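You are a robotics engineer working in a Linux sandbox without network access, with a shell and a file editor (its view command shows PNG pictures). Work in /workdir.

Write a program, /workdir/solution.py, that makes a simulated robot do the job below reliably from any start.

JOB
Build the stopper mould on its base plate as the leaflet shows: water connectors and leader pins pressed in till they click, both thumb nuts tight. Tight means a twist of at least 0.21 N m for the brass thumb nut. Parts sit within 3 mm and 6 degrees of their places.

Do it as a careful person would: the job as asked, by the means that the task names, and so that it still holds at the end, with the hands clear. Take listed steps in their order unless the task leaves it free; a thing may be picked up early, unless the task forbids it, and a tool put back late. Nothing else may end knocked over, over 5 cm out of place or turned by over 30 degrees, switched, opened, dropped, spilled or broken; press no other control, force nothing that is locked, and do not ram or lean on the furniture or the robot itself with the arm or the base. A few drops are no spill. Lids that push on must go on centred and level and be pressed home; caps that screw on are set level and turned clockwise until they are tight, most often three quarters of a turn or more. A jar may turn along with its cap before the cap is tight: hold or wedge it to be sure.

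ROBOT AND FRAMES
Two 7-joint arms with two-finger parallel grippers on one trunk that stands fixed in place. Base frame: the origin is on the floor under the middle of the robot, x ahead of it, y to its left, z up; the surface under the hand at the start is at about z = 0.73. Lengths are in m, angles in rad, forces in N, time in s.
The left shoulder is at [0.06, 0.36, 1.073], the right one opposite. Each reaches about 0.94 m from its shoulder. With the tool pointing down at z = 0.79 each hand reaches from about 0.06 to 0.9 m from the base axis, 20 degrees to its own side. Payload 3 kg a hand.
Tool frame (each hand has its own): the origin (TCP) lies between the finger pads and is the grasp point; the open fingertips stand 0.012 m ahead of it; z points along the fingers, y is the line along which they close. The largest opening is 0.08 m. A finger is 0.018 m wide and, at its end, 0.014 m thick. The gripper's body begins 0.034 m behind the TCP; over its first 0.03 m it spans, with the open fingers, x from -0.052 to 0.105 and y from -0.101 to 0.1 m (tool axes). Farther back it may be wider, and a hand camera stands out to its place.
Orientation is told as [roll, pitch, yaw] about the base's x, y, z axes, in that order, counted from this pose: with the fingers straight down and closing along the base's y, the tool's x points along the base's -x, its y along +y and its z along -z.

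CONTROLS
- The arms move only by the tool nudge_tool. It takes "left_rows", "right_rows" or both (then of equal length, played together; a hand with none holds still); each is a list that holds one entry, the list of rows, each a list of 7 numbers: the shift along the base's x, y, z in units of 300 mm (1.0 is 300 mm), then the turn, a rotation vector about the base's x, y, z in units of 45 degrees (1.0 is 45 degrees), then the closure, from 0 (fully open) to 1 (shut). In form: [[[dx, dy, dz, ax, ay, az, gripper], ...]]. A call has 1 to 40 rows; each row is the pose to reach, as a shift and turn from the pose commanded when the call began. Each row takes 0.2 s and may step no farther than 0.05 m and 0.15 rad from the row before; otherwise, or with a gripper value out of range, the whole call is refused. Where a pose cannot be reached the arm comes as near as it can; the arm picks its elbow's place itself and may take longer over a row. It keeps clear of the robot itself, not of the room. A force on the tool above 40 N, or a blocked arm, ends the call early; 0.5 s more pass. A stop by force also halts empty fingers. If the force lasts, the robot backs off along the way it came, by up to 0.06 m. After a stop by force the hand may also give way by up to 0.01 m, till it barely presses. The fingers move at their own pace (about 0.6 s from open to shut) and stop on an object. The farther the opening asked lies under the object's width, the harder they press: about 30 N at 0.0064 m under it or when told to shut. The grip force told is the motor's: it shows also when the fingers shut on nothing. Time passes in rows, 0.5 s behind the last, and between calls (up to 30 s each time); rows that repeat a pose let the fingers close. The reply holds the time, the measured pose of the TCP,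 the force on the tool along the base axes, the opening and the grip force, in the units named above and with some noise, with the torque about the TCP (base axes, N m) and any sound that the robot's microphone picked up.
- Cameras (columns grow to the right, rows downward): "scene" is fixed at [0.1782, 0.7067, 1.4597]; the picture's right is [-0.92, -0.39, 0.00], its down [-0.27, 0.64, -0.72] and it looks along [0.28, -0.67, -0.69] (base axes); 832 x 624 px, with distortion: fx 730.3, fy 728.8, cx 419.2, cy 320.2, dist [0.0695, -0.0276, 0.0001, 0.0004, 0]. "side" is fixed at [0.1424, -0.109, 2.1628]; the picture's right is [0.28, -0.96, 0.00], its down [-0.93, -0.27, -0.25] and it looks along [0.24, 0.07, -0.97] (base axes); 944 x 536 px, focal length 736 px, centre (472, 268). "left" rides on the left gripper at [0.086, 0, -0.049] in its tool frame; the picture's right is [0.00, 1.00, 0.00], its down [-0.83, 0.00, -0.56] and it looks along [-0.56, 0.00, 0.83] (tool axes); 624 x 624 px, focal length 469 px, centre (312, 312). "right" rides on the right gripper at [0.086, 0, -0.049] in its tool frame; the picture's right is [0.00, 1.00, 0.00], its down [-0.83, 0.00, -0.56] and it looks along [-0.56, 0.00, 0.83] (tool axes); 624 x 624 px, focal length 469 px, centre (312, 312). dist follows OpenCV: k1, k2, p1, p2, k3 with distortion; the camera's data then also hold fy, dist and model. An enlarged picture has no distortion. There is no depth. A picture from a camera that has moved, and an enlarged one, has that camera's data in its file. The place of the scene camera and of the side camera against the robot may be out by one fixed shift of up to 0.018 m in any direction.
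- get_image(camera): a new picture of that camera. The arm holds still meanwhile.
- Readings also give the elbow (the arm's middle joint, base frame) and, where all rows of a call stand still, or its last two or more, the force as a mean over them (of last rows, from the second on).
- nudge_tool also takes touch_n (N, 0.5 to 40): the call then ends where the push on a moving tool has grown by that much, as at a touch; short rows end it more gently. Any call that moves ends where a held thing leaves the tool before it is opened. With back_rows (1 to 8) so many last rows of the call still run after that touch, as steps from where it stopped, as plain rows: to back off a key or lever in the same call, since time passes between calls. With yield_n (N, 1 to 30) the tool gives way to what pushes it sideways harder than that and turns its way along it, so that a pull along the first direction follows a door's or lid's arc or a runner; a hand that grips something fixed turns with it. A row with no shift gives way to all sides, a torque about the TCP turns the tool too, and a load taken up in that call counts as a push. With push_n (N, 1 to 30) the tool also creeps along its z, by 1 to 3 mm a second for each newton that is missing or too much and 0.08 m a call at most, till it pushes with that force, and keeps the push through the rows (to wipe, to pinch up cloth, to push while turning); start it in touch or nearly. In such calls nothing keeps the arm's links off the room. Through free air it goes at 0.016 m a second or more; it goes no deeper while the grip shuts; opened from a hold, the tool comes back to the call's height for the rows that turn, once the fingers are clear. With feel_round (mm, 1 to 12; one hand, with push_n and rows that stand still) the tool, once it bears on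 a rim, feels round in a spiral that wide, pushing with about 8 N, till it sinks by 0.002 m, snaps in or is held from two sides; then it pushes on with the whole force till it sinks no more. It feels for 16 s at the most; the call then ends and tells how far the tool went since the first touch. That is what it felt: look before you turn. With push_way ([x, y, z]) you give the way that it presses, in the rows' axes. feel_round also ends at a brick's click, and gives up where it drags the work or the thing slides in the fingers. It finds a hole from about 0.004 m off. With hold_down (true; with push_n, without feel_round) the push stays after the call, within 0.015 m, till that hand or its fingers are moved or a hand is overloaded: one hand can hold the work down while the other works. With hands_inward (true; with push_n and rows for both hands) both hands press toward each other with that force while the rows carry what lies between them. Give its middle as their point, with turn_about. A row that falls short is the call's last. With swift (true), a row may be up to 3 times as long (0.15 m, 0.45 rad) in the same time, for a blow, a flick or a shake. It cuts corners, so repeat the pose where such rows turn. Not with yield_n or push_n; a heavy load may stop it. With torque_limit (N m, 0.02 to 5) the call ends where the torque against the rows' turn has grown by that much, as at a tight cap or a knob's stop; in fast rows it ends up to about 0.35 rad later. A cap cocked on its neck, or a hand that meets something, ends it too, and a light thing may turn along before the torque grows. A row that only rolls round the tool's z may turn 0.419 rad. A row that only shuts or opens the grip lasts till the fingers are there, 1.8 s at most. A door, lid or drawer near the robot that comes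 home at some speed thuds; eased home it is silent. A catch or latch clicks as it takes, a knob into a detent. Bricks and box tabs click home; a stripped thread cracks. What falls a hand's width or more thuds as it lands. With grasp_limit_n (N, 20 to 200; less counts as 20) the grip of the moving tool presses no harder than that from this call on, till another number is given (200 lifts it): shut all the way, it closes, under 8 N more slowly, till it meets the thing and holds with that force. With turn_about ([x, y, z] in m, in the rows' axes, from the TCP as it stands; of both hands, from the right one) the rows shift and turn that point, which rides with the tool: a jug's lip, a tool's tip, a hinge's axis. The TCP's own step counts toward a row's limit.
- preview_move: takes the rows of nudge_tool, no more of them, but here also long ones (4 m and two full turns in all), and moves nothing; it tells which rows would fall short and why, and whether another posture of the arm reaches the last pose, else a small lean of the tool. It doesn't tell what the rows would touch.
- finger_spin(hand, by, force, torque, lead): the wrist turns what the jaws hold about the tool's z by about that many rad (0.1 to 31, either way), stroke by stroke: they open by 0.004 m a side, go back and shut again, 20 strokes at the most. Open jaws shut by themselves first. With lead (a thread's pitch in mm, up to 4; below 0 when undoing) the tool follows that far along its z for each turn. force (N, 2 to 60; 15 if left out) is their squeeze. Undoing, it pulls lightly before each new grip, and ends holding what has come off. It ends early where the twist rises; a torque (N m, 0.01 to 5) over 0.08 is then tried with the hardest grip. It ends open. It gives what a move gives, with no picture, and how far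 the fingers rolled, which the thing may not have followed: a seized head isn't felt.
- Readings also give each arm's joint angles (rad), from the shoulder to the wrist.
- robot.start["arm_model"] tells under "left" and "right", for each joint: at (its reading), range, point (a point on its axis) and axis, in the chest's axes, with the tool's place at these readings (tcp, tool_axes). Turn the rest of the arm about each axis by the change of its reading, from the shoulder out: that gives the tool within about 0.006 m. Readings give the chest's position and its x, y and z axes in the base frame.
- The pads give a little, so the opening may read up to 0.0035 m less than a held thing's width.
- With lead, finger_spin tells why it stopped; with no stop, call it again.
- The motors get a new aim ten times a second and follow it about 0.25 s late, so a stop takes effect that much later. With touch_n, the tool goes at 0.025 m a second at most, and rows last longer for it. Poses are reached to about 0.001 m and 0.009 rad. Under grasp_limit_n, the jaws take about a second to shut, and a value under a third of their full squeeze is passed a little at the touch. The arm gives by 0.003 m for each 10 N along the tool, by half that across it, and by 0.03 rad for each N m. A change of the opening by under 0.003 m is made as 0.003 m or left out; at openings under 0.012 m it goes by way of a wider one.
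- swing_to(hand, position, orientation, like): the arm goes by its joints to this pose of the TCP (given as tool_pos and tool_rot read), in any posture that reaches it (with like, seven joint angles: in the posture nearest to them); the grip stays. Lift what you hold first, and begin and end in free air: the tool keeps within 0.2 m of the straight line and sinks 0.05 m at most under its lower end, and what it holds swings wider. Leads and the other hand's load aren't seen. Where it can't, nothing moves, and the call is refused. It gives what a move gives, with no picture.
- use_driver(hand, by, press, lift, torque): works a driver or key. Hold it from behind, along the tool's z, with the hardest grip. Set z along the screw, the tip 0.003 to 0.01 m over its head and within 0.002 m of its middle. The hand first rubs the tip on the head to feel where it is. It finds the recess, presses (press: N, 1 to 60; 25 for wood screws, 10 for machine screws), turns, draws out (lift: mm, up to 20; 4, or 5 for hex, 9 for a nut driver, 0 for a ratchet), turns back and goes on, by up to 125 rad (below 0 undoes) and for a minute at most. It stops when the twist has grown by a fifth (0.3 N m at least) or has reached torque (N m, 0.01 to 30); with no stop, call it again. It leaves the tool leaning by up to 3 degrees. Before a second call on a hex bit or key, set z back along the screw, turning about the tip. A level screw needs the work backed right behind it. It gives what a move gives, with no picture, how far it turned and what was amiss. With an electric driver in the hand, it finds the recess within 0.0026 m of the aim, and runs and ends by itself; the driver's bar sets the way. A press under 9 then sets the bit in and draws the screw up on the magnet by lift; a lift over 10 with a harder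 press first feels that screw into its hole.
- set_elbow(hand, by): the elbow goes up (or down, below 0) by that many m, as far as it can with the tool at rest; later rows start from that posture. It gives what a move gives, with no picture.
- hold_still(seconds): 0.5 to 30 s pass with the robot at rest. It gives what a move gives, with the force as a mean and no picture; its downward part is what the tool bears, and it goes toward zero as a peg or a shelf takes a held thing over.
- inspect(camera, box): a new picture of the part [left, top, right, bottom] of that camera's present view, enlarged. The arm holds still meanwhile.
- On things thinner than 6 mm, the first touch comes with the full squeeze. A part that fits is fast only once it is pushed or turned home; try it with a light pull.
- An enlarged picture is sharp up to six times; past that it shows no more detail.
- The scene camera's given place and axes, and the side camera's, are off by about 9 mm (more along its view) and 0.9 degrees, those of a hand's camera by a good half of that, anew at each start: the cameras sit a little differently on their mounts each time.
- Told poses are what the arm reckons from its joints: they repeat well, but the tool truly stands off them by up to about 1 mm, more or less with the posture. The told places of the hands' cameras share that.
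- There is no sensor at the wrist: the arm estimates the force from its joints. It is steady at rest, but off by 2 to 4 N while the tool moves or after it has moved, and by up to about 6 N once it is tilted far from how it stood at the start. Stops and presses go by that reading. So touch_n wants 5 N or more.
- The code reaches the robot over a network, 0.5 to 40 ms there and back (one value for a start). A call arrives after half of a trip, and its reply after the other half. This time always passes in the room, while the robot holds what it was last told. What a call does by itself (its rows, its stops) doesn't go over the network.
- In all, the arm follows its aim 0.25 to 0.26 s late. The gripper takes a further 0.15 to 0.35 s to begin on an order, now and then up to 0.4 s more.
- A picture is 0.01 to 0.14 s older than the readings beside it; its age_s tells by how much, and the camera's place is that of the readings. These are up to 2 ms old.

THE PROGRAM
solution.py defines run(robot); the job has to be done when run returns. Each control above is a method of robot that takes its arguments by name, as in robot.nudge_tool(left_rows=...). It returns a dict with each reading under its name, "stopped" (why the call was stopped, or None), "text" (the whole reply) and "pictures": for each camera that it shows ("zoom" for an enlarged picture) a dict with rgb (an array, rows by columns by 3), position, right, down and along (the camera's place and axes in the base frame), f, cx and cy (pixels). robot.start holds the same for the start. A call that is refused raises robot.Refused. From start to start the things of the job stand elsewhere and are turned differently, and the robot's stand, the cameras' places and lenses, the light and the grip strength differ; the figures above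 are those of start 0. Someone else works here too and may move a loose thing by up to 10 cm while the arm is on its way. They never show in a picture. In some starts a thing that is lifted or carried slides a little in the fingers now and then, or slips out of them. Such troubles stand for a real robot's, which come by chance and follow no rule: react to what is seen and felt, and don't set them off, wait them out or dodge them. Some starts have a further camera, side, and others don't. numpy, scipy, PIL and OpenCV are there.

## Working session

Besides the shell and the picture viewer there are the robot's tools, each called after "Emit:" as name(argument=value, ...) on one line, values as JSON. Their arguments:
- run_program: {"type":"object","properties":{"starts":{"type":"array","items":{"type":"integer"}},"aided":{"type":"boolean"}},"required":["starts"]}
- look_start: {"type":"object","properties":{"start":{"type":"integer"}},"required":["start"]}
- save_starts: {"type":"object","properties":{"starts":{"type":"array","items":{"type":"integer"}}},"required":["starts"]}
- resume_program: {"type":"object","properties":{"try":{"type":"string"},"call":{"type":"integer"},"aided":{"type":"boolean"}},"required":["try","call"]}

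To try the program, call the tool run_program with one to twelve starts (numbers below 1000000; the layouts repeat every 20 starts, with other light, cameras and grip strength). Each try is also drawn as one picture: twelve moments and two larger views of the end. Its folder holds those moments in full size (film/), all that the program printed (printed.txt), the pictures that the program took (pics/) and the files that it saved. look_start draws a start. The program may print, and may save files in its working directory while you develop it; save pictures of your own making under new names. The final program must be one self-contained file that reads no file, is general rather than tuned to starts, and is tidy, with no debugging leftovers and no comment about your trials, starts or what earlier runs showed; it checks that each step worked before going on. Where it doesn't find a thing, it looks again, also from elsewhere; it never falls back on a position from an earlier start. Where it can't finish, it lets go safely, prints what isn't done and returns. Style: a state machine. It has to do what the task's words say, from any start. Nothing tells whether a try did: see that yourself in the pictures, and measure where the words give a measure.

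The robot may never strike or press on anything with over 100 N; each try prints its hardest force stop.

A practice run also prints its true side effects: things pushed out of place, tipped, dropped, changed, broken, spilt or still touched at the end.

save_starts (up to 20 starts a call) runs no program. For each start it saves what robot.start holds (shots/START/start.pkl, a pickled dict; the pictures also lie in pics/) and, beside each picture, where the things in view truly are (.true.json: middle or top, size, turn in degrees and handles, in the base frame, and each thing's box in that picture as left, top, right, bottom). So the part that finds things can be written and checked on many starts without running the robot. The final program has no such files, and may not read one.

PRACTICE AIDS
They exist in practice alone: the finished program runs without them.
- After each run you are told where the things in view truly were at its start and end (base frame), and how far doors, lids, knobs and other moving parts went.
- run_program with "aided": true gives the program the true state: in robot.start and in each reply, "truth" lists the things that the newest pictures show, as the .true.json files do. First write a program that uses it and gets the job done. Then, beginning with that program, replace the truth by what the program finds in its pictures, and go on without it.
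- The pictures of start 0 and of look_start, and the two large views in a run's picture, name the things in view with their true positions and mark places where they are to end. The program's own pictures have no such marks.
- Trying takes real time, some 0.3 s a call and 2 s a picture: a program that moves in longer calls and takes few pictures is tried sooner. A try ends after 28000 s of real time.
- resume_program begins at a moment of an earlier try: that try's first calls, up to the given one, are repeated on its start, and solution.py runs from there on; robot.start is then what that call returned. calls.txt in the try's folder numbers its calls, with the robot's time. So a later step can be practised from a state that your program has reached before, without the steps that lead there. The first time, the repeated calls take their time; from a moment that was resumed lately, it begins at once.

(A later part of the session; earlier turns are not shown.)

```bash
cd /workdir && cat src/g_build.py
```

```text
# ---------------------------------------------------------------- the job

LOOKOUTS = ((0.36, 0.08), (0.36, -0.15), (0.36, 0.3), (0.55, 0.08), (0.55, -0.15), (0.25, 0.08))
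CALIBRATION_VIEWS = (((-0.03, 0.06), 0, (25, 15)), ((0.03, -0.06), 0, (-10, 5, 20)), ((0, 0.02), 70, (10, 0)),
                     ((0, -0.03), -90, (-5, 5)), ((0, 0.03), -90, (30, 20)), ((0.02, 0), -165, (15, 5)))
SURVEY_STATIONS = ((0.06, 0.12, 10), (0.06, 0.38, 10), (-0.14, 0.38, 20), (-0.14, 0.12, 20))
CLOSE_VIEWS = (((50, 25, 0), (15, 0)), ((-50, -25, 110, -110), (15, 0)), ((0, 20, -20), (-10, 40)))
LOOK_GAP = 0.07
HOVER_GAP = 0.014
ASIDE_AIMS = np.array([(0, 0), (1.3, 0), (-1.3, 0), (0, 1.3), (0, -1.3), (2.6, 0), (-2.6, 0)])
FREE_RUN_ENDS = {"lay": 0.0, "press": 7.5 * MM, "screw": 11.5 * MM}
PRESS_STEP = 2.5 * MM
PRESS_FORCE = 30
SEATED = 2.8 * MM
NUT_GRIP = 6.5 * MM
PITCH = 1.5 * MM
TWIST, LEAST_TWIST = 0.3, 0.24
RUNNING_SQUEEZE, TIGHTENING_SQUEEZE = 15, 45
ATTEMPTS = 10


class Builder:
    """The state machine. Each state is a method that returns the next one."""

    def __init__(self, robot):
        self.robot = robot
        self.hands = [Hand(robot, side) for side in ("left", "right")]
        self.site = self.planner = None
        self.thing = self.taking = self.placing = None
        self.carrier = self.held = self.rest = None
        self.moving_aside = self.over_place = self.fast = False
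        self.last_seen = self.left_to_go = None
        self.attempts = self.choices = self.misses = self.surveys = 0
        self.further_looks, self.candidates = [self.survey], []

    def run(self, state):
        while state is not None:
            try:
                checkpoint(self, state)  # DEV
                state = state()
            except (Trouble, self.robot.Refused) as trouble:
                print(f"{state.__name__}: {trouble}")
                state = self.recover

    @property
    def step(self):
        return STEPS[len(self.site.built)]

    # ------------------------------------------------------------ getting about

    def other(self, hand):
        return self.hands[hand is self.hands[0]]

    def park(self, hand):
        if gap(hand.aim, hand.home)[0] > 0.01:
            if self.site is not None:
                self.rise(hand, self.site.cruise(hand.aim, hand.home))
            hand.swing(hand.home)

    def rise(self, hand, height):
        if hand.aim[2, 3] < height - 0.01:
            hand.move(raised(hand.aim, height))

    def travel(self, hand, goal, posture=None, hang=0.0):
        """Goes up, across and comes to rest above a goal."""
        self.park(self.other(hand))
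        height = self.site.cruise(hand.aim, goal, hang)
        self.rise(hand, height)
        hand.swing(raised(goal, height), posture)

    def glance(self, hand, tools, *zoom):
        """A picture from the first of some poses that the arm reaches with ease, or None."""
        if hand.opening < WIDEST:
            hand.grip(WIDEST)
        for tool in tools:
            posture = hand.arm.solve(tool)
            if posture is not None and hand.arm.strain(posture) < 2.5:
                try:
                    hand.swing(tool, posture)
                    return hand.look(*zoom)
                except Trouble as trouble:
                    print(trouble)
        return None

    def close_views(self, thing):
        """Enlarged pictures of a thing from above whatever stands near: from two sides, or three if it went astray."""
        hand = self.hand_at(thing.middle)
        views = []
        for yaws, leans in CLOSE_VIEWS[:2 if self.site.area is None else 3]:
            tools = [looking_at(thing.middle, distance, yaw * DEG, lean * DEG)
                     for yaw in yaws for lean in leans for distance in (0.3, 0.35, 0.4, 0.45)]
            views.append(self.glance(hand, (tool for tool in tools if tool[2, 3] > self.site.cruise(hand.aim, tool) - 0.01),
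                                     thing.middle, thing.kind.shape.half.max() + 0.025))
        return [view for view in views if view]

    def hand_at(self, point):
        """The hand on a point's side, raised and with the other one out of its way."""
        hand = self.hands[int(point[1] < min(self.site.base[1, 3], 0.1))]
        self.park(self.other(hand))
        self.rise(hand, self.site.level + CRUISE)
        return hand

    def glance_down(self, hand, x, y, height, lean=20):
        return self.glance(hand, [camera_at(np.array([x, y, height]), 0, (lean + more) * DEG)
                                  for more in (0, -10, 10, -20)])

    # ------------------------------------------------------------ states: finding things

    def locate_base(self):
        """Finds the base plate and, from it, how each camera sits on its hand."""
        base = None
        for x, y in LOOKOUTS:
            hand = self.hands[y < 0]
            self.park(self.other(hand))
            view = self.glance_down(hand, x, y, 1.2 - 0.03 * self.attempts)
            base = view and find_ports(view, 0.746)
            if base is not None:
                break
        else:
            raise Trouble("the base plate is not to be seen")
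        middle = carry(base, Y * Assembly.SLAB[1][1, 3])
        views = {}
        for hand in self.hands:
            self.park(self.other(hand))
            found = [self.glance(hand, [looking_at(middle + [x, y * hand.sign, 0], 0.31 + 0.02 * self.attempts,
                                                   yaw * hand.sign * DEG, lean * DEG) for lean in leans])
                     for (x, y), yaw, leans in CALIBRATION_VIEWS]
            views[hand] = [view for view in found if view]
        result = calibrate(views, base)
        if result is None:
            raise Trouble("too few pictures show the base plate clearly")
        self.site = Site(result[0])
        self.last_seen = self.site.slab.middle
        self.planner = Planner(self.site, self.hands)
        for hand, mount in result[1].items():
            hand.mount = mount
        return self.survey

    def survey(self):
        """Looks over the whole bench, and maps the parts and whatever else stands there."""
        site = self.site
        x, y = site.base[:2, 3] + 0.06 * min(self.surveys, 1) * np.array([np.cos(self.surveys), np.sin(2 * self.surveys)])
        pairs = []
        for hand in sorted(self.hands, key=lambda each: gap(each.aim, each.home)[0] < 0.01):
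            self.park(self.other(hand))
            self.rise(hand, site.level + CRUISE)
            for dx, dy, lean in SURVEY_STATIONS:
                pair = [self.glance_down(hand, x + dx + step, y + (dy + step) * hand.sign, site.level + 0.36, lean)
                        for step in (0, 0.04)]
                pairs.append([view for view in pair if view])
                if self.surveys == 0 and pair[1]:
                    site.stations.append(Station(hand, hand.aim, pair[1]))
        site.update(sum(pairs, []), upset=self.surveys > 0)
        if self.surveys == 0:
            for pair in pairs:
                if len(pair) == 2:
                    site.add_clutter(relief(*pair, site.level, site.solids()))
        self.surveys += 1
        return self.examine

    def revisit(self, stations):
        """Takes pictures of the first survey again, to see what has changed."""
        seen = []
        for station in sorted(stations, key=lambda each: (gap(each.hand.aim, each.hand.home)[0] < 0.01, each.hand.side)):
            self.park(self.other(station.hand))
            self.rise(station.hand, self.site.level + CRUISE)
            view = self.glance(station.hand, [station.tool])
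            seen += [(view, station.view)] if view else []
        if seen:
            views, earlier = zip(*seen)
            self.site.update(views, True, earlier)
        return self.examine

    def search(self):
        """Looks again around the place where something was moved or went amiss."""
        self.further_looks, self.candidates = [self.search_wide, self.survey], []
        spot = np.r_[self.last_seen[:2], self.site.level]
        return self.revisit(sorted(self.site.stations, key=lambda each: np.linalg.norm(
            each.view.project(spot) - each.view.centre + [0, 60]))[:3])

    def search_wide(self):
        return self.revisit(self.site.stations)

    def examine(self):
        """Follows up the leads with close pictures, till all parts are found or only poor leads are left."""
        site, poor = self.site, []
        while leads := site.next_leads():
            if poor.count(leads[0].kind) < 3 + self.attempts / 2:
                others = solids_near(site.solids(), leads[0].middle)
                views = [view.apart_from(others) for view in self.close_views(leads[0])]
                thing = locate(leads, views, others, site.level)
                thing.score *= site.trust(thing) * (1 if len(views) > 1 else 0.8)
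                dev_view("exam", views[0], [(thing.kind.shape, thing.frame)], f"{thing.kind.name} lead {leads[0].score:.2f} score {thing.score:.2f} at {thing.middle * 1e3} rise {thing.frame[2, 2]:.2f} moved {(thing.middle - leads[0].middle) * 1e3}") if views else None  # DEV
                if thing.score > CLEAR:
                    site.admit(thing)
                else:
                    poor.append(thing.kind)
                    self.candidates.append(thing)
                    site.blanks += leads[:1] * int(thing.score < PLAUSIBLE)
        needed = SURE if self.further_looks else max(SURE - 0.04 * (self.attempts + 1), PLAUSIBLE)
        for thing in sorted(self.candidates, key=by_score, reverse=True):
            if thing.score > needed:
                site.admit(thing)
        if site.area is None:
            site.area = cv2.convexHull(np.vstack([thing.footprint() for thing in site.known]))[:, 0]
        dev_survey(self, None)  # DEV
        return self.further_looks.pop(0) if site.missing and self.further_looks else self.choose

    # ------------------------------------------------------------ states: getting hold of a part

    def choose(self):
        """Chooses the part for the next step and how to handle it."""
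        self.choices += 1
        if len(self.site.built) == len(STEPS) or self.choices > 2 * ATTEMPTS:
            return self.finish
        things = [thing for thing in self.site.things if thing.kind is self.step.kind]
        if not things:
            raise Trouble(f"no {self.step.kind.name} is to be seen")
        (stances, _), self.thing = min(((self.planner.plan(thing), thing) for thing in things),
                                       key=lambda option: option[0][1])
        early = self.planner.foresight() if self.attempts < ATTEMPTS / 2 else None
        self.moving_aside = early is not None or stances is None
        if self.moving_aside:
            self.thing, stances = early or self.planner.clearing(things) or (self.thing, None)
        self.last_seen = self.thing.middle
        if stances is None:
            return self.shove
        self.taking, self.placing = stances
        return self.take

    def shove(self):
        """Pushes a part that the fingers cannot get round along the bench, into the open."""
        thing = self.thing
        stance, way = self.planner.shoving(thing) or (None, None)
        if stance is None:
            self.site.doubt(thing)
            raise Trouble(f"there is no way to take the {thing.kind.name}")
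        hand, above = stance.hand, shift(z=LOOK_GAP) @ stance.tool
        self.site.setbacks.append((hand, stance.tool))
        self.travel(hand, above, stance.posture)
        hand.opening = 0.0
        hand.move(above)
        self.site.doubt(thing)
        if not hand.glide(stance.tool, stride=5 * MM, touch_n=8):
            hand.ease()
        hand.glide(shift(*way) @ hand.aim, stride=5 * MM, touch_n=15)
        hand.back_off(LOOK_GAP * Z - SHOVE_GAP * unit(way))
        self.last_seen = thing.middle + way
        return self.search

    def sight(self, hand):
        """Looks at the chosen part from close by, and returns how its pose is to be corrected."""
        thing = self.thing
        view = hand.look(thing.middle, thing.kind.shape.half.max() + 0.015) if thing.lies else hand.look()
        others = solids_near(self.site.solids(thing), thing.middle)
        seen = faced(settle_around(thing, [view], others), [view], others)
        dev_view("take", view, [(thing.kind.shape, seen.frame)], f"score {seen.score:.2f} edges {support(thing.kind.shape, seen.frame, [view], 0.6 * MM, others, True)[0]:.2f} moved {(seen.middle - thing.middle) * 1e3} turn {gap(seen.frame, thing.frame)[1] / DEG:.1f}")  # DEV
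        needed = PLAUSIBLE if gap(seen.frame, thing.frame)[0] < 2.5 * MM else SURE
        if support(thing.kind.shape, seen.frame, [view], 0.6 * MM, others, even=True)[0] < needed:
            self.site.doubt(thing)
            raise Trouble(f"the {thing.kind.name} is not where it was")
        return seen.frame @ inverse(thing.frame)

    def take(self):
        """Looks at the part from close by, grips it and lifts it."""
        thing, stance = self.thing, self.taking
        hand, above = stance.hand, shift(z=LOOK_GAP) @ stance.tool
        off_edge = self.planner.off_edge(thing, stance)
        inward = self.planner.inward(thing, stance, off_edge)
        with self.site.risking(hand, stance.tool):
            self.travel(hand, above, stance.posture)
            hand.opening = stance.hold.opening + 0.02 * (stance.hold.opening < WIDEST - 0.02)
            hand.move(above)
        change = self.sight(hand)
        thing.frame, tool = change @ thing.frame, change @ stance.tool
        if np.greater(gap(tool, stance.tool), (5 * MM, 8 * DEG)).any():
            return self.choose
        hand.opening = stance.hold.opening
        with self.site.risking(hand, tool):
            hand.move(shift(z=LOOK_GAP - 0.01) @ tool)
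            self.site.doubt(thing)
            hand.move(tool, stride=5 * MM, touch_n=8)
            hand.grip(0)
            if hand.width < 2 * MM and thing.score < SURE:
                self.site.phantoms.append(thing)
            self.check_grip(hand, stance.hold)
            self.held, self.rest = inverse(hand.tool) @ change @ stance.frame, change @ stance.frame
            if off_edge.any():
                hand.move(shift(z=off_edge[2]) @ tool)
                hand.move(shift(*off_edge) @ tool, stride=0.02)
            hand.move(shift(z=0.03) @ hand.aim, stride=5 * MM, touch_n=20)
        self.carrier = hand
        for tool in inward:
            hand.move(change @ tool, stride=0.02)
        self.check_grip(hand, stance.hold)
        return self.set_aside if self.moving_aside else self.carry_over if thing.stands else self.hand_over

    def check_grip(self, hand, hold):
        """A part taken askew, to be moved aside, may straighten between the pads."""
        least = 4 * MM if self.moving_aside and self.thing.lies else hold.width - 4.5 * MM
        if not least < hand.width < hold.width + 2 * MM:
            raise Trouble(f"the {hand.side} hand does not hold the {self.thing.kind.name} as it should")

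    @property
    def hang(self):
        """How far the held part may reach below the tool."""
        return np.linalg.norm(carry(self.held, self.thing.kind.shape.corners(0)) * [0.3, 0.3, 1], axis=1).max()

    def find_held(self, views, others=()):
        """Finds how the part sits in the fingers, and returns its pose."""
        tool, shape = self.carrier.tool, self.thing.kind.shape
        found = find_in_fingers(shape, tool @ self.held, tool, views, others)
        if found is None:
            raise Trouble(f"the {self.thing.kind.name} is not to be made out between the fingers")
        self.held = inverse(tool) @ found
        return found

    def release(self, hold):
        """Lets go and draws the fingers up."""
        hand, self.carrier = self.carrier, None
        self.site.leads.clear()
        hand.grip(hand.width + 2 * hold.slack + MM)
        hand.move(shift(z=LOOK_GAP) @ hand.aim, stride=0.01)

    def set_aside(self):
        """Sets the part down on a free spot."""
        hand, thing = self.carrier, Thing(self.thing.kind, self.rest)
        stance = self.placing if self.moving_aside else self.planner.resting(
            thing, Hold(inverse(self.held), hand.width), hand)
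        if stance is None:
            raise Trouble(f"there is no room to set the {thing.kind.name} down")
        self.travel(hand, stance.tool, stance.posture, self.hang)
        self.last_seen, self.over_place = stance.frame[:3, 3], False
        hand.move(shift(z=0.04) @ stance.tool)
        hand.glide(stance.tool, stride=2 * MM, touch_n=6)
        self.check_grip(hand, stance.hold)
        self.release(stance.hold)
        self.site.things.append(Thing(thing.kind, stance.frame, SURE))
        return self.search

    def hand_over(self):
        """Passes a part that did not stand upright to the other hand, which takes it by its top."""
        giver, taker, hold = self.carrier, self.placing.hand, self.placing.hold
        turn = meeting_turn(self.thing.kind, self.taking.hold, hold)
        meeting = self.planner.meeting(giver, inverse(self.held), taker, turn @ hold.tool)
        self.travel(giver, meeting @ inverse(self.held), hang=self.hang)
        self.check_grip(giver, self.taking.hold)
        taker.opening = hold.opening + 4 * MM
        taker.swing(meeting @ turn @ hold.tool @ shift(z=-0.15))
        taker.move(taker.aim @ shift(z=0.1))
        frame = self.find_held([taker.look(), giver.look()]) @ turn
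        taker.move(frame @ hold.tool @ shift(z=-0.035))
        taker.move(frame @ hold.tool, stride=4 * MM, touch_n=8)
        taker.grip(0)
        self.check_grip(taker, hold)
        self.carrier, self.held, self.rest = taker, inverse(taker.tool) @ frame, pose()
        giver.grip(self.taking.hold.opening + 4 * MM)
        giver.move(giver.aim @ shift(z=-0.12))
        self.check_grip(taker, hold)
        return self.carry_over

    # ------------------------------------------------------------ states: putting a part in

    def hover(self, tool):
        """The pose above a placing one at which the part is a little over what guides it."""
        mouth = self.site.base[2, 3] + self.step.mouth * MM
        return shift(z=mouth + HOVER_GAP - (tool @ self.held)[2, 3]) @ tool

    def carry_over(self):
        """Brings the part over its place."""
        hand, stance = self.carrier, self.placing
        hover = self.hover(stance.tool)
        self.travel(hand, hover, stance.posture, self.hang + 0.03)
        self.over_place = True
        if not hand.glide(hover, stride=5 * MM, touch_n=8):
            hand.back_off(Z * 0.02)
        self.check_grip(hand, stance.hold)
        return self.insert

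    def insert(self):
        """Lines the part up by sight and lowers it. After a miss it aims a little to one side."""
        site, step, hand, stance = self.site, self.step, self.carrier, self.placing
        view = hand.look()
        tall = [(shape, frame) for shape, frame in site.mould() if shape.height > 0.06]
        found = self.find_held([view], tall)
        if np.greater(gap(inverse(self.held), stance.hold.tool), (4 * MM, 4 * DEG)).any():
            stance = self.planner.placings(step, Hold(inverse(self.held), stance.hold.width), site.cloud()).get(hand)
            if stance is None:
                return self.set_aside
            self.placing = stance
            if gap(stance.tool, hand.aim)[1] > 15 * DEG:
                return self.carry_over
        base = site.base if isinstance(step.kind.shape, Block) else site.base_in(view, step, found)
        aside = spin(Z, heading(hand.aim))[:3, :2] @ ASIDE_AIMS[self.misses % len(ASIDE_AIMS)] * MM
        goal = shift(*aside) @ base @ inverse(site.base) @ stance.frame @ inverse(self.held)
        hand.move(self.hover(goal))
        hand.glide(shift(z=FREE_RUN_ENDS[step.finish] - MM) @ goal, stride=3 * MM, touch_n=10)
        self.check_grip(hand, stance.hold)
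        self.left_to_go = hand.tool[2, 3] - goal[2, 3]
        print(f"    short {self.left_to_go * 1e3:.1f}")  # DEV
        if self.left_to_go < FREE_RUN_ENDS[step.finish] + 2 * MM:
            return self.press if step.finish == "press" else self.let_go
        self.misses += 1
        hand.move(self.hover(hand.aim), stride=5 * MM)
        if self.misses % len(ASIDE_AIMS) == 0:
            raise Trouble(f"the {step.kind.name} does not go in")
        return self.insert

    def press(self):
        """Presses the part in till it clicks. The arm's give makes the force; its sideways give is made up for."""
        hand = self.carrier
        start, idle = hand.tool[:3, 3], hand.force[2]
        inward = unit((hand.arm.points[0] - start) * [1, 1, 0])
        for _ in range(10):
            stray = (hand.tool[:3, 3] - start) * [1, 1, 0]
            hand.glide(shift(*PRESS_STEP * (0.15 * inward - Z) - stray) @ hand.aim, stride=MM, pause=2)
            self.fast = self.fast or hand.heard("snap", "click")
            print(f"    press {(hand.tool[:3, 3] - start) * 1e3} F={hand.force}")  # DEV
            if hand.reply["stopped"] or hand.force[2] - idle > (10 if self.fast else PRESS_FORCE):
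                break
        hand.ease()
        return self.let_go

    def let_go(self):
        self.release(self.placing.hold)
        return self.check

    def screw(self):
        """Runs the nut down its rod till it has taken the twist twice, with the fingertips just above the leader pins."""
        hand, shape = self.placing.hand, self.step.kind.shape
        home = carry(self.site.base @ self.step.place, Z * (shape.height + FINGERTIP - NUT_GRIP))

        def above(height, like):
            return tool_down(home + Z * height, heading(like @ DOWNWARD))

        if np.linalg.norm((hand.aim[:3, 3] - home)[:2]) > 0.01:
            self.travel(hand, above(0, self.placing.tool), self.placing.posture)
        hand.opening = 2 * shape.half[0] + 3 * FINGER_ROOM
        hand.move(above(0.04, hand.aim))
        stops, twist = 0, max(TWIST - 0.02 * self.attempts, LEAST_TWIST)
        for _ in range(12):
            hand.move(above(self.left_to_go, hand.aim), stride=5 * MM, touch_n=8)
            angle = np.clip(2 * np.pi * self.left_to_go / PITCH + 2, 5, 16)
            squeeze = RUNNING_SQUEEZE if self.left_to_go and not stops else TIGHTENING_SQUEEZE
            rolled = hand.twirl(angle, squeeze, twist, PITCH)
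            self.left_to_go = max(self.left_to_go - PITCH * rolled / (2 * np.pi), 0)
            stops += "twist" in (hand.reply["stopped"] or "")
            self.fast = stops == 2
            if self.fast:
                break
        else:
            raise Trouble("the thumb nut does not come tight")
        hand.move(shift(z=LOOK_GAP) @ hand.aim)
        return self.check

    def tap(self):
        """Presses down the high end of a plate that is cocked on its guides."""
        stance, hand = self.placing, self.placing.hand
        above = shift(z=self.left_to_go + 0.03) @ stance.tool
        self.travel(hand, above, stance.posture)
        hand.opening = 0.0
        hand.move(above)
        hand.glide(shift(z=-8 * MM) @ stance.tool, stride=4 * MM, touch_n=20)
        self.site.setbacks.append((hand, stance.tool))
        hand.back_off(Z * LOOK_GAP)
        return self.check

    def seating(self, highest):
        """The part at its place and its height above it, from another side too if the first look leaves doubt."""
        site, step, hand = self.site, self.step, self.placing.hand
        found, height = site.seating(step, hand.look())
        for yaw in (40, -40):
            if found.score < SURE or height > highest or not found.stands:
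                self.rise(hand, site.level + CRUISE)
                target = carry(site.base @ step.place, Z * step.kind.shape.half)
                view = self.glance(hand, [looking_at(target, 0.26, yaw * DEG, lean * DEG) for lean in (-10, 5)])
                if view is not None:
                    found, height = max((found, height), site.seating(step, view), key=lambda option: option[0].score)
        return found, height

    def check(self):
        """Sees whether the part sits at its place. One that is pressed must have clicked, a nut must have come tight."""
        site, step = self.site, self.step
        clicked, loose = step.finish == "press" and self.fast, step.finish != "lay" and not self.fast
        self.over_place = self.fast = False
        found, height = self.seating(SEATED + loose * FREE_RUN_ENDS[step.finish])
        self.last_seen = found.middle
        if found.score < PLAUSIBLE:
            raise Trouble(f"the {step.kind.name} is not at its place")
        if clicked or found.stands and height < SEATED and not loose:
            site.built.append(step)
            site.setbacks.clear()
            self.attempts = self.choices = self.misses = 0
            return self.choose
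        started = step.finish == "screw" and height < SEATED + FREE_RUN_ENDS["screw"]
        self.attempts += not (started and loose)
        if self.attempts > ATTEMPTS:
            return self.finish
        self.left_to_go = max(height, 0)
        if started:
            self.over_place = True
            return self.screw
        cocked = isinstance(step.kind.shape, Block) and SEATED < height < (step.mouth - step.z - 6) * MM
        if cocked and self.attempts <= ATTEMPTS / 2 and (stance := self.planner.tapping(found, step)):
            self.placing, self.over_place = stance, True
            return self.tap
        print(f"check: the {step.kind.name} " + (f"is not home, at {height / MM:.0f} mm" if found.stands else "is upside down"))
        site.things.append(Thing(step.kind, found.straightened().frame, found.score))
        return self.choose if step.finish == "press" else self.search

    # ------------------------------------------------------------ states: trouble and the end

    def recover(self):
        """Frees the hands after a trouble, and goes on from what they then hold."""
        self.attempts += 1
        if self.attempts > ATTEMPTS:
            return self.finish
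        if self.site is None:
            return self.locate_base
        if self.carrier is not None:
            self.carrier.grip(0)
            if self.carrier.width < 2 * MM:
                self.last_seen, self.carrier = self.carrier.tool[:3, 3], None
        for hand in self.hands:
            if hand is not self.carrier:
                hand.withdraw()
        if self.carrier is None:
            return self.check if self.over_place else self.search
        if self.moving_aside or self.attempts % 2 == 0:
            return self.set_aside
        return self.carry_over if self.carrier is self.placing.hand else self.hand_over

    def finish(self):
        """Puts down what is still held, takes the hands away and tells how far the job got."""
        if self.carrier is not None:
            with contextlib.suppress(Trouble, self.robot.Refused):
                self.set_aside()
        for hand in sorted(self.hands, key=lambda each: each.tool[2, 3]):
            with contextlib.suppress(Trouble, self.robot.Refused):
                if hand is self.carrier:
                    hand.withdraw()
                self.park(hand)
        undone = STEPS[len(self.site.built) if self.site else 0:]
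        print("Not done: " + ", ".join(step.kind.name for step in undone) if undone else "The mould is built.")
        return None


def run(robot):
    builder = Builder(robot)
    builder.run(builder.locate_base)
```

```bash
cd /workdir && cat src/a_geom.py src/d_find.py
```

```text
"""Builds the stopper mould on its base plate, following the leaflet.

Lengths are in metres unless a name or comment says mm; poses are 4 x 4 matrices.
"""
import contextlib
import copy
import functools
import itertools
from dataclasses import dataclass

import cv2
import numpy as np
from scipy.optimize import least_squares
from scipy.spatial import cKDTree
from scipy.spatial.transform import Rotation

MM = 0.001
DEG = np.pi / 180
X, Y, Z = np.eye(3)


# ---------------------------------------------------------------- geometry

def rotation(vector):
    return cv2.Rodrigues(np.asarray(vector, float))[0]


def rotation_vector(matrix):
    return Rotation.from_matrix(matrix).as_rotvec()


def pose(turn=None, place=(0, 0, 0)):
    result = np.eye(4)
    if turn is not None:
        result[:3, :3] = turn
    result[:3, 3] = place
    return result


def shift(x=0.0, y=0.0, z=0.0):
    return pose(None, (x, y, z))


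def spin(axis, angle):
    return pose(rotation(axis * angle))


def inverse(frame):
    return pose(frame[:3, :3].T, -frame[:3, :3].T @ frame[:3, 3])


def carry(frame, points):
    return np.asarray(points) @ frame[:3, :3].T + frame[:3, 3]


def unit(vectors):
    return vectors / (np.linalg.norm(vectors, axis=-1, keepdims=True) + 1e-12)


def heading(frame, axis=0):
    return np.arctan2(frame[1, axis], frame[0, axis])


def gap(a, b):
    """Distance and angle between two poses."""
    return (np.linalg.norm(a[:3, 3] - b[:3, 3]),
            np.linalg.norm(rotation_vector(a[:3, :3] @ b[:3, :3].T)))


def align(a, b):
    """The smallest rotation that takes direction a to direction b."""
    axis = np.cross(a, b)
    return rotation(unit(axis) * np.arctan2(np.linalg.norm(axis), np.dot(a, b)))


DOWNWARD = pose(np.diag([-1.0, 1.0, -1.0]))


def tool_down(place, yaw=0.0, lean=0.0):
    """The tool pointing down; a positive lean raises its camera."""
    return shift(*place) @ spin(Z, yaw) @ spin(Y, lean) @ DOWNWARD



# ---------------------------------------------------------------- finding things

FAINT, PLAUSIBLE, SURE, CLEAR, BEYOND_DOUBT = 0.2, 0.4, 0.6, 0.7, 0.8
STRAY = 0.15


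class Overview:
    """Several views of the bench, laid together as if seen from straight above.
    Things are looked for only so far as they may stray from an area, if one is given."""

    STEP = 1.5 * MM

    def __init__(self, views, level, area):
        eyes = np.array([view.eye[:2] for view in views])
        self.views, self.level, self.low = views, level, eyes.min(axis=0) - [0.15, 0.22]
        self.size = tuple(np.ceil((eyes.max(axis=0) + [0.3, 0.22] - self.low) / self.STEP).astype(int))
        cells = np.dstack(np.meshgrid(*map(np.arange, self.size))) * self.STEP + self.low
        points = np.insert(cells, 2, level, axis=-1)
        self.within = ~self.cover([]) if area is None else cv2.distanceTransform(
            np.uint8(~self.cover([area])), cv2.DIST_L2, 3) < STRAY / self.STEP
        self.sheets = []
        for view in views:
            seen = view.shows(points[::4, ::4].reshape(-1, 3)).reshape(points[::4, ::4].shape[:2])
            seen = cv2.erode(cv2.resize(seen.astype(np.float32), self.size), np.ones((5, 5)))
            left, top, width, height = cv2.boundingRect(np.uint8(seen > 0))
            seen, pixels = seen[top:top + height, left:left + width], view.project(points[top:top + height, left:left + width])
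            rgb, heeded = sample(cv2.GaussianBlur(view.rgb, (0, 0), 0.8), pixels), sample(view.heeded, pixels) * seen / 255
            edges = bearings(structure(rgb / view.white, 0.6), 3 * view.faint) * heeded[..., None]
            self.sheets.append((view, np.array([left, top]), np.dstack([edges, seen]).astype(np.float16), rgb))

    def layer(self, height, colour):
        """Edge directions and one colour's presence at a height above the bench. Steel shows by its glints."""
        total = np.zeros((*self.size[::-1], 4), np.float32)
        for view, corner, edges, rgb in self.sheets:
            edges, ratio = np.float32(edges), 1 - height / (view.eye[2] - self.level)
            warp = np.c_[np.eye(2) * ratio, (view.eye[:2] - self.low) / self.STEP * (1 - ratio) + corner * ratio]
            glints = cv2.dilate(np.hypot(edges[..., 0], edges[..., 1]), np.ones((2, 2)))
            paint = glints if colour == "steel" else colour_match(colour, rgb / view.white, view.level) * edges[..., 2]
            total += cv2.warpAffine(np.dstack([edges, paint]).astype(np.float32), warp, self.size)
        return total[..., [0, 1, 3]] / np.maximum(total[..., 2:3], 1)

    def cover(self, polygons):
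        """The cells that these polygons cover."""
        mask = np.zeros(self.size[::-1], np.uint8)
        for polygon in polygons:
            cv2.fillConvexPoly(mask, np.rint((polygon - self.low) / self.STEP).astype(np.int32), 1)
        return mask > 0

    def floors(self, known):
        """The heights at which a thing may rest, each with its free cells: the bench's, then the plates' and racks'."""
        tops = np.array([thing.top - self.level for thing in known])
        flat = np.array([isinstance(thing.kind.shape, Block) for thing in known])
        found = [(0.0, self.within & ~self.cover(thing.footprint(2 * MM) for thing in known))]
        for height in np.unique(np.round(tops[flat], 3)):
            under, over = (itertools.compress(known, chosen)
                           for chosen in (flat & (np.abs(tops - height) < MM), tops > height + 3 * MM))
            found.append((height, self.cover(thing.footprint(8 * MM) for thing in under)
                          & ~self.cover(thing.footprint() for thing in over)))
        return [(height, free) for height, free in found if free.any()]

    def guesses(self, kind, attitude, floor, free):
        """The poses at which a resting thing's outline and colour suit the free cells, as (merit, pose)."""
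        shape = kind.shape
        rest = shift(z=floor) @ shape.attitudes()[attitude]
        above = carry(inverse(rest), Z * 5.0)
        edges = shape.edges(above)
        points, tangents = carry(rest, edges[:, :3]), edges[:, 3:] @ rest[:3, :3].T
        if isinstance(shape, Turned) and attitude != "lying":
            radii = np.hypot(points[:, 0], points[:, 1])
            plain = np.abs(points[:, 2] - points[radii > 0.9 * radii.max(), 2].max()) < 3 * MM
        else:
            plain = points[:, 2] > carry(rest, Z * shape.half)[2] - MM
        points, tangents = points[plain], tangents[plain]
        weights = rarity(tangents)[:, None] * (1 - tangents[:, 2:] ** 2)
        colour, low, high = kind.paint[0]
        skin = carry(rest, shape.skin(above, low * MM, high * MM))
        around = np.insert(trace(Thing(kind, rest).footprint(5 * MM), 2 * MM), 2, 0, axis=1)
        radius = np.linalg.norm(around, axis=1).max()
        reach = int(radius / self.STEP) + 3
        left, top, width, height = cv2.boundingRect(free.astype(np.uint8))
        layer = cv2.copyMakeBorder(self.layer(np.median(points[:, 2]), colour), *[reach] * 4, cv2.BORDER_CONSTANT)
        layer = layer[top:top + height + 2 * reach, left:left + width + 2 * reach]
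        if isinstance(shape, Block):
            yaws = np.linspace(0, np.pi, int(np.pi * radius / (4 * MM)), endpoint=False)
        else:
            layer[..., 2] -= long_patches(layer[..., 2], int(1.3 * reach))
            yaws = np.linspace(0, 2 * np.pi, int(radius / MM), endpoint=False) if attitude == "lying" else [0.0]
        best, best_yaw = np.full((height, width), -1, np.float32), np.zeros((height, width))
        correlate = correlator(layer)
        for yaw in yaws:
            template = np.zeros((2 * reach + 1, 2 * reach + 1, 3), np.float32)
            doubled = 2 * (np.arctan2(tangents[:, 1], tangents[:, 0]) + yaw)
            directions = np.c_[np.cos(doubled), np.sin(doubled), 0 * doubled] * weights
            for marks, values in ((points, directions), (skin, 0.5 * Z), (around, -0.6 * Z)):
                cells = np.rint(carry(spin(Z, yaw), marks) / self.STEP).astype(int) + reach
                np.add.at(template, (cells[:, 1], cells[:, 0]), values / max(len(marks), 1))
            merit = correlate(cv2.GaussianBlur(template, (0, 0), 0.7))[:height, :width]
            best_yaw[merit > best] = yaw
            best = np.maximum(best, merit)
        best[~free[top:top + height, left:left + width]] = -1
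        peaks = np.argwhere((best == cv2.dilate(best, np.ones((9, 9)))) & (best > 0.12))
        return [(best[row, column], shift(*self.low + self.STEP * np.array([left + column, top + row]), self.level)
                 @ spin(Z, best_yaw[row, column]) @ rest) for row, column in sorted(peaks, key=lambda at: -best[*at])[:16]]

    def leads(self, kind, known, upset):
        """Where a thing of this kind may be. An upset one may rest any way up, and on other things."""
        ways = itertools.product(kind.shape.attitudes() if upset else [kind.rests], self.floors(known)[:None if upset else 1])
        guesses = [guess for attitude, (floor, free) in ways for guess in self.guesses(kind, attitude, floor, free)]
        solids = [(thing.kind.shape, thing.frame) for thing in known]
        found = []
        for merit, frame in sorted(guesses, key=lambda guess: -guess[0])[:40]:
            lead = Thing(kind, frame)
            lead = settle(lead, self.views, others=solids_near(solids, lead.middle) if upset else ())
            found.append(Thing(kind, lead.frame, (lead.score + merit) / 2) if upset else lead)
            if not upset and len({tuple(each.middle.round(2)) for each in found if each.score > CLEAR}) > kind.count + 1:
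                break
        return [lead for lead in found if lead.score > FAINT]


def correlator(image):
    """A function that correlates an image with a template, summed over the channels."""
    rows, columns = map(cv2.getOptimalDFTSize, image.shape[:2])

    def spectra(source):
        return [cv2.dft(cv2.copyMakeBorder(plane, 0, rows - plane.shape[0], 0, columns - plane.shape[1], cv2.BORDER_CONSTANT),
                        nonzeroRows=len(plane)) for plane in cv2.split(source)]

    own = spectra(image)
    return lambda template: cv2.idft(sum(cv2.mulSpectrums(a, b, 0, conjB=True) for a, b in zip(own, spectra(template))),
                                     flags=cv2.DFT_SCALE | cv2.DFT_REAL_OUTPUT)


def solids_near(solids, point):
    """Those of some (shape, pose) that may hide a point from a camera above it."""
    return [(shape, frame) for shape, frame in solids
            if np.linalg.norm(carry(frame, Z * shape.half) - point) < np.linalg.norm(shape.half) + 0.08]


def long_patches(image, reach):
    """The part of an image's brightness that belongs to patches at least twice this long."""
    opened = []
    for angle in np.arange(8) * np.pi / 8:
        end = np.rint(reach * np.array([np.cos(angle), np.sin(angle)])).astype(int)
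        kernel = cv2.line(np.zeros((2 * reach + 1,) * 2, np.uint8), reach - end, reach + end, 1)
        opened.append(cv2.morphologyEx(image, cv2.MORPH_OPEN, kernel))
    return np.max(opened, axis=0)


def nearest_views(views, point):
    return sorted((view for view in views if view.shows(point[None])[0]),
                  key=lambda view: np.linalg.norm(view.eye - point))[:4]


def graded(kind, frame, views, others=()):
    """A thing, scored by how well its edges and its colours show. Each view may be a little off,
    and a glare may hide the colours in some."""
    shares, counts, paints = [], [], []
    for view in views:
        own = fit(kind.shape, frame, [view], freedoms([(X, 0.5 * MM), (Y, 0.5 * MM)]), 1.5 * MM, others)
        share, count = support(kind.shape, own, [view], 0.6 * MM, others, even=True)
        shares, counts = shares + [share], counts + [count]
        paints.append(paint_match(kind, own, view, others) if count else 0)
    if not any(counts):
        return Thing(kind, frame)
    paint = (np.average(paints, weights=counts) + max(paints)) / 2
    return Thing(kind, frame, np.average(shares, weights=counts) * np.clip(0.2 + 2 * paint, 0, 1))


def by_score(thing):
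    return thing.score


def settle(thing, views, reach=5 * MM, others=()):
    """Shifts and turns a resting thing to suit the views, and scores it. One that lies is tried both ways round."""
    shape, views = thing.kind.shape, nearest_views(views, thing.middle)
    ways = freedoms([(X, reach), (Y, reach)], [(Z, 0.15 if thing.has_heading else 0)])
    starts = [thing] + [thing.turned(rotation(Z * np.pi))] * int(thing.lies and not shape.reversible)
    return max((graded(thing.kind, fit(shape, start.frame, views, ways, reach, others, thing.middle), views, others)
                for start in starts), key=by_score)


def settle_around(thing, views, others):
    """The same for a thing that may have moved or rolled a little."""
    found = settle(thing, views, 4 * MM, others)
    for angle in np.arange(6) * np.pi / 3:
        if found.score < CLEAR:
            start = Thing(thing.kind, shift(6 * MM * np.cos(angle), 6 * MM * np.sin(angle)) @ thing.frame)
            found = max(found, settle(start, views, 4 * MM, others), key=lambda option: option.score + 0.03 * (option is found))
    return max(found, settle(found, views, 2 * MM, others), key=by_score) if found.lies else found


def shows_bore(frame, view):
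    """Whether the upper end of a standing connector is the one with the bore."""
    frames = np.array([shift(x, y) @ frame for x, y in itertools.product(np.linspace(-4, 4, 21) * MM, repeat=2)])
    return any(support(CONNECTOR_BORE, frames[i], [view], 0.4 * MM)[0] > CLEAR
               for i in np.argsort(-promise(CONNECTOR_BORE, frames, [view], 0.2 * MM))[:8])


def faced(thing, views, others):
    """A part whose faces differ mainly by their holes, turned over if the face that shows is the other one."""
    def evidence(frame):
        share, count = support(shape, frame, views, 0.6 * MM, others)
        return (share - 0.3) * count

    shape, wrong = thing.kind.shape, False
    over = thing.frame @ shift(z=shape.height) @ spin(X, np.pi)
    if isinstance(shape, Block) and not shape.reversible:
        wrong = evidence(over) > evidence(thing.frame) + 5
    elif shape is CONNECTOR and not thing.lies and views:
        wrong = thing.stands != any(shows_bore(thing.frame if thing.stands else over, view) for view in views)
    return Thing(thing.kind, over, thing.score) if wrong else thing


def leaning_poses(thing, views, others):
    """Poses at which a thing may lean on something, from ever finer samples round the most promising ones."""
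    shape = thing.kind.shape
    tilt = min(15 * MM / shape.half.max(), 0.3)
    spread = np.array([9 * MM] * 3 + [tilt, tilt, tilt * isinstance(shape, Block)])
    samples = np.random.default_rng(0).normal(size=(4000, 6))
    samples[0] = 0
    frames = thing.frame[None]
    for fineness in (1, 0.4, 0.16):
        twists, motions = samples * spread * fineness, np.tile(np.eye(4), (len(samples), 1, 1))
        motions[:, :3, :3] = Rotation.from_rotvec(twists[:, 3:]).as_matrix()
        motions[:, :3, 3] = twists[:, :3] + Z * shape.half - motions[:, :3, :3] @ (Z * shape.half)
        frames = frames[np.arange(len(samples)) % len(frames)] @ motions
        frames = frames[np.argsort(-promise(shape, frames, views, (0.3 + 1.5 * fineness) * MM, others))[:20]]
    return frames[::4]


def tumbled(thing):
    """A thing in all the attitudes and headings in which it may rest at its spot."""
    shape = thing.kind.shape
    spot = shift(*thing.middle[:2], carry(thing.frame, shape.corners(0))[:, 2].min())
    starts = [Thing(thing.kind, spot @ rest) for rest in shape.attitudes().values()]
    return [start.turned(rotation(Z * yaw)) for start in starts for yaw in np.arange(8 if start.has_heading else 1) * np.pi / 8]


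def locate(leads, views, others, level):
    """The thing that close views show at some leads. It may also lean on something that stands at this level."""
    resting = max((settle_around(lead, views, others) for lead in leads), key=by_score)
    if FAINT < resting.score < BEYOND_DOUBT and resting.kind.shape.half.max() < 0.03:
        other = max((settle(start, views, 4 * MM, others) for start in tumbled(resting)), key=by_score)
        if other.score > resting.score + 0.03:
            resting = settle_around(other, views, others)
    if resting.score > CLEAR or len(views) < 2:
        return faced(resting, views, others)
    kind, shape = resting.kind, resting.kind.shape
    ways = freedoms([(axis, 2 * MM) for axis in (X, Y, Z)], [(axis, 3 * MM / shape.half.max()) for axis in (X, Y, Z)])
    starts = [lead.turned(rotation(Z * half)) for lead in leads for half in (0, np.pi)[:1 + lead.lies]]
    frames = [fit(shape, frame, views, ways, 3 * MM, others, Thing(kind, frame).middle)
              for start in starts for frame in leaning_poses(start, views, others)]
    frames = [frame for frame in frames if carry(frame, shape.corners(0))[:, 2].min() > level - 2 * MM]
    best = max(frames, key=lambda frame: support(shape, frame, views, 0.6 * MM, others, even=True)[0], default=resting.frame)
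    leaning = graded(kind, best, views, others)
    return faced(leaning if leaning.score > resting.score + 0.1 else resting, views, others)


def find_in_fingers(shape, frame, tool, views, others):
    """The pose of a held part, or None. It may well have slid out along the fingers; other moves need more proof."""
    x, y, z = tool[:3, :3].T
    ways = freedoms([(x, MM), (y, MM), (z, MM)], [(x, 0.01), (y, 0.015), (z, 0.01)])
    marks = [shape, PIN_TIP] if shape is EJECTOR_PIN.shape else [shape]

    def merit(option, tolerance=0.4 * MM):
        (sideways, _, outward), angle = (inverse(tool) @ option @ inverse(frame) @ tool)[:3, 3], gap(option, frame)[1]
        return (np.mean([support(mark, option, views, tolerance, others)[0] for mark in marks])
                - 10 * abs(sideways) - max(2 * outward, -10 * outward) - 0.15 * angle - 0.5 * min(angle, 0.15))

    def likeliest(moves, count):
        starts = [tool @ shift(dx, 0, dz) @ spin(Y, swing) @ inverse(tool) @ frame for dx, dz, swing in moves]
        return sorted(starts, key=lambda option: -merit(option, 1.2 * MM))[:count]

    starts = [frame, *likeliest(itertools.product([0], np.arange(-3, 17) * MM, [0]), 5), *likeliest(itertools.product(
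        np.arange(-9, 10, 3) * MM, np.arange(-6, 13, 3) * MM, np.arange(-32, 33, 4) * DEG), 14)]
    near, *far = (fit(shape, start, views, ways, 3 * MM, others, tool[:3, 3]) for start in starts)
    far = max(far + starts[1:6], key=merit)
    dev_view("held", views[0], [(shape, near)], f"near {merit(near):.2f} far {merit(far):.2f} {np.array(gap(far, frame)) / (MM, DEG)} shift {(near[:3, 3] - frame[:3, 3]) @ tool[:3, :3] * 1e3} turn {gap(near, frame)[1] / DEG:.1f}", others)  # DEV
    if merit(far) > max(merit(near) + 0.08, 0.75 * PLAUSIBLE):
        return far
    return near if merit(near) > FAINT else None


def relief(view, partner, level, solids):
    """Points on whatever else stands about, from two pictures taken a little apart."""
    def detail(source):
        grey = cv2.pyrDown(source.image.mean(axis=2))
        return grey - cv2.GaussianBlur(grey, (0, 0), 3)

    def lens(source):
        return np.array([[source.focal, 0, source.centre[0]], [0, source.focal, source.centre[1]], [0, 0, 2]]) / 2

    def window(image):
        return cv2.blur(image, (7, 7))

    first, second = detail(view), detail(partner)
    between = inverse(partner.camera) @ view.camera
    step = 2 / (view.focal * np.linalg.norm(between[:3, 3]))
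    nearness = np.arange(0.7, 7.5, step)
    energy = window(first * first)
    likeness = np.zeros((len(nearness), *first.shape), np.float32)
    for layer, value in zip(likeness, nearness):
        warp = lens(partner) @ (between[:3, :3] + value * np.outer(between[:3, 3], Z)) @ np.linalg.inv(lens(view))
        warped = cv2.warpPerspective(second, warp, first.shape[::-1], flags=cv2.WARP_INVERSE_MAP | cv2.INTER_LINEAR)
        layer[:] = 2 * window(first * warped) / (energy + window(warped * warped) + 2)
    best = np.array([row.argmax(axis=0) + 1 for row in likeness[1:-1].swapaxes(0, 1)])
    before, at, after = np.take_along_axis(likeness, best + np.array([-1, 0, 1])[:, None, None], 0)
    np.put_along_axis(likeness, np.clip(best + np.arange(-2, 3)[:, None, None], 0, len(nearness) - 1), -1, 0)
    rival = likeness.max(axis=0)
    fine = np.clip(0.5 * (before - after) / np.minimum(before - 2 * at + after, -1e-6), -0.5, 0.5)
    pixels = 2 * np.dstack(np.meshgrid(*map(np.arange, first.shape[::-1])))
    rays = np.insert((pixels - view.centre) / view.focal, 2, 1, axis=-1)
    points = carry(view.camera, rays / (nearness[best] + fine * step)[..., None])
    smooth = np.abs(best - cv2.medianBlur(best.astype(np.uint8), 9)) <= 1
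    sure = ((at > 0.75) & (at > rival + 0.12) & smooth & (points[..., 2] > level + 14 * MM)).astype(np.uint8)
    for known, margin in ((view.screens, MM), (solids, 12 * MM)):
        for shape, frame in known:
            cv2.fillConvexPoly(sure, np.rint(view.outline(shape, frame, margin) / 2).astype(np.int32), 0)
    _, patches, facts, _ = cv2.connectedComponentsWithStats(cv2.morphologyEx(sure, cv2.MORPH_OPEN, np.ones((3, 3))))
    return points[(patches > 0) & (facts[patches, cv2.CC_STAT_AREA] > 300)]
```

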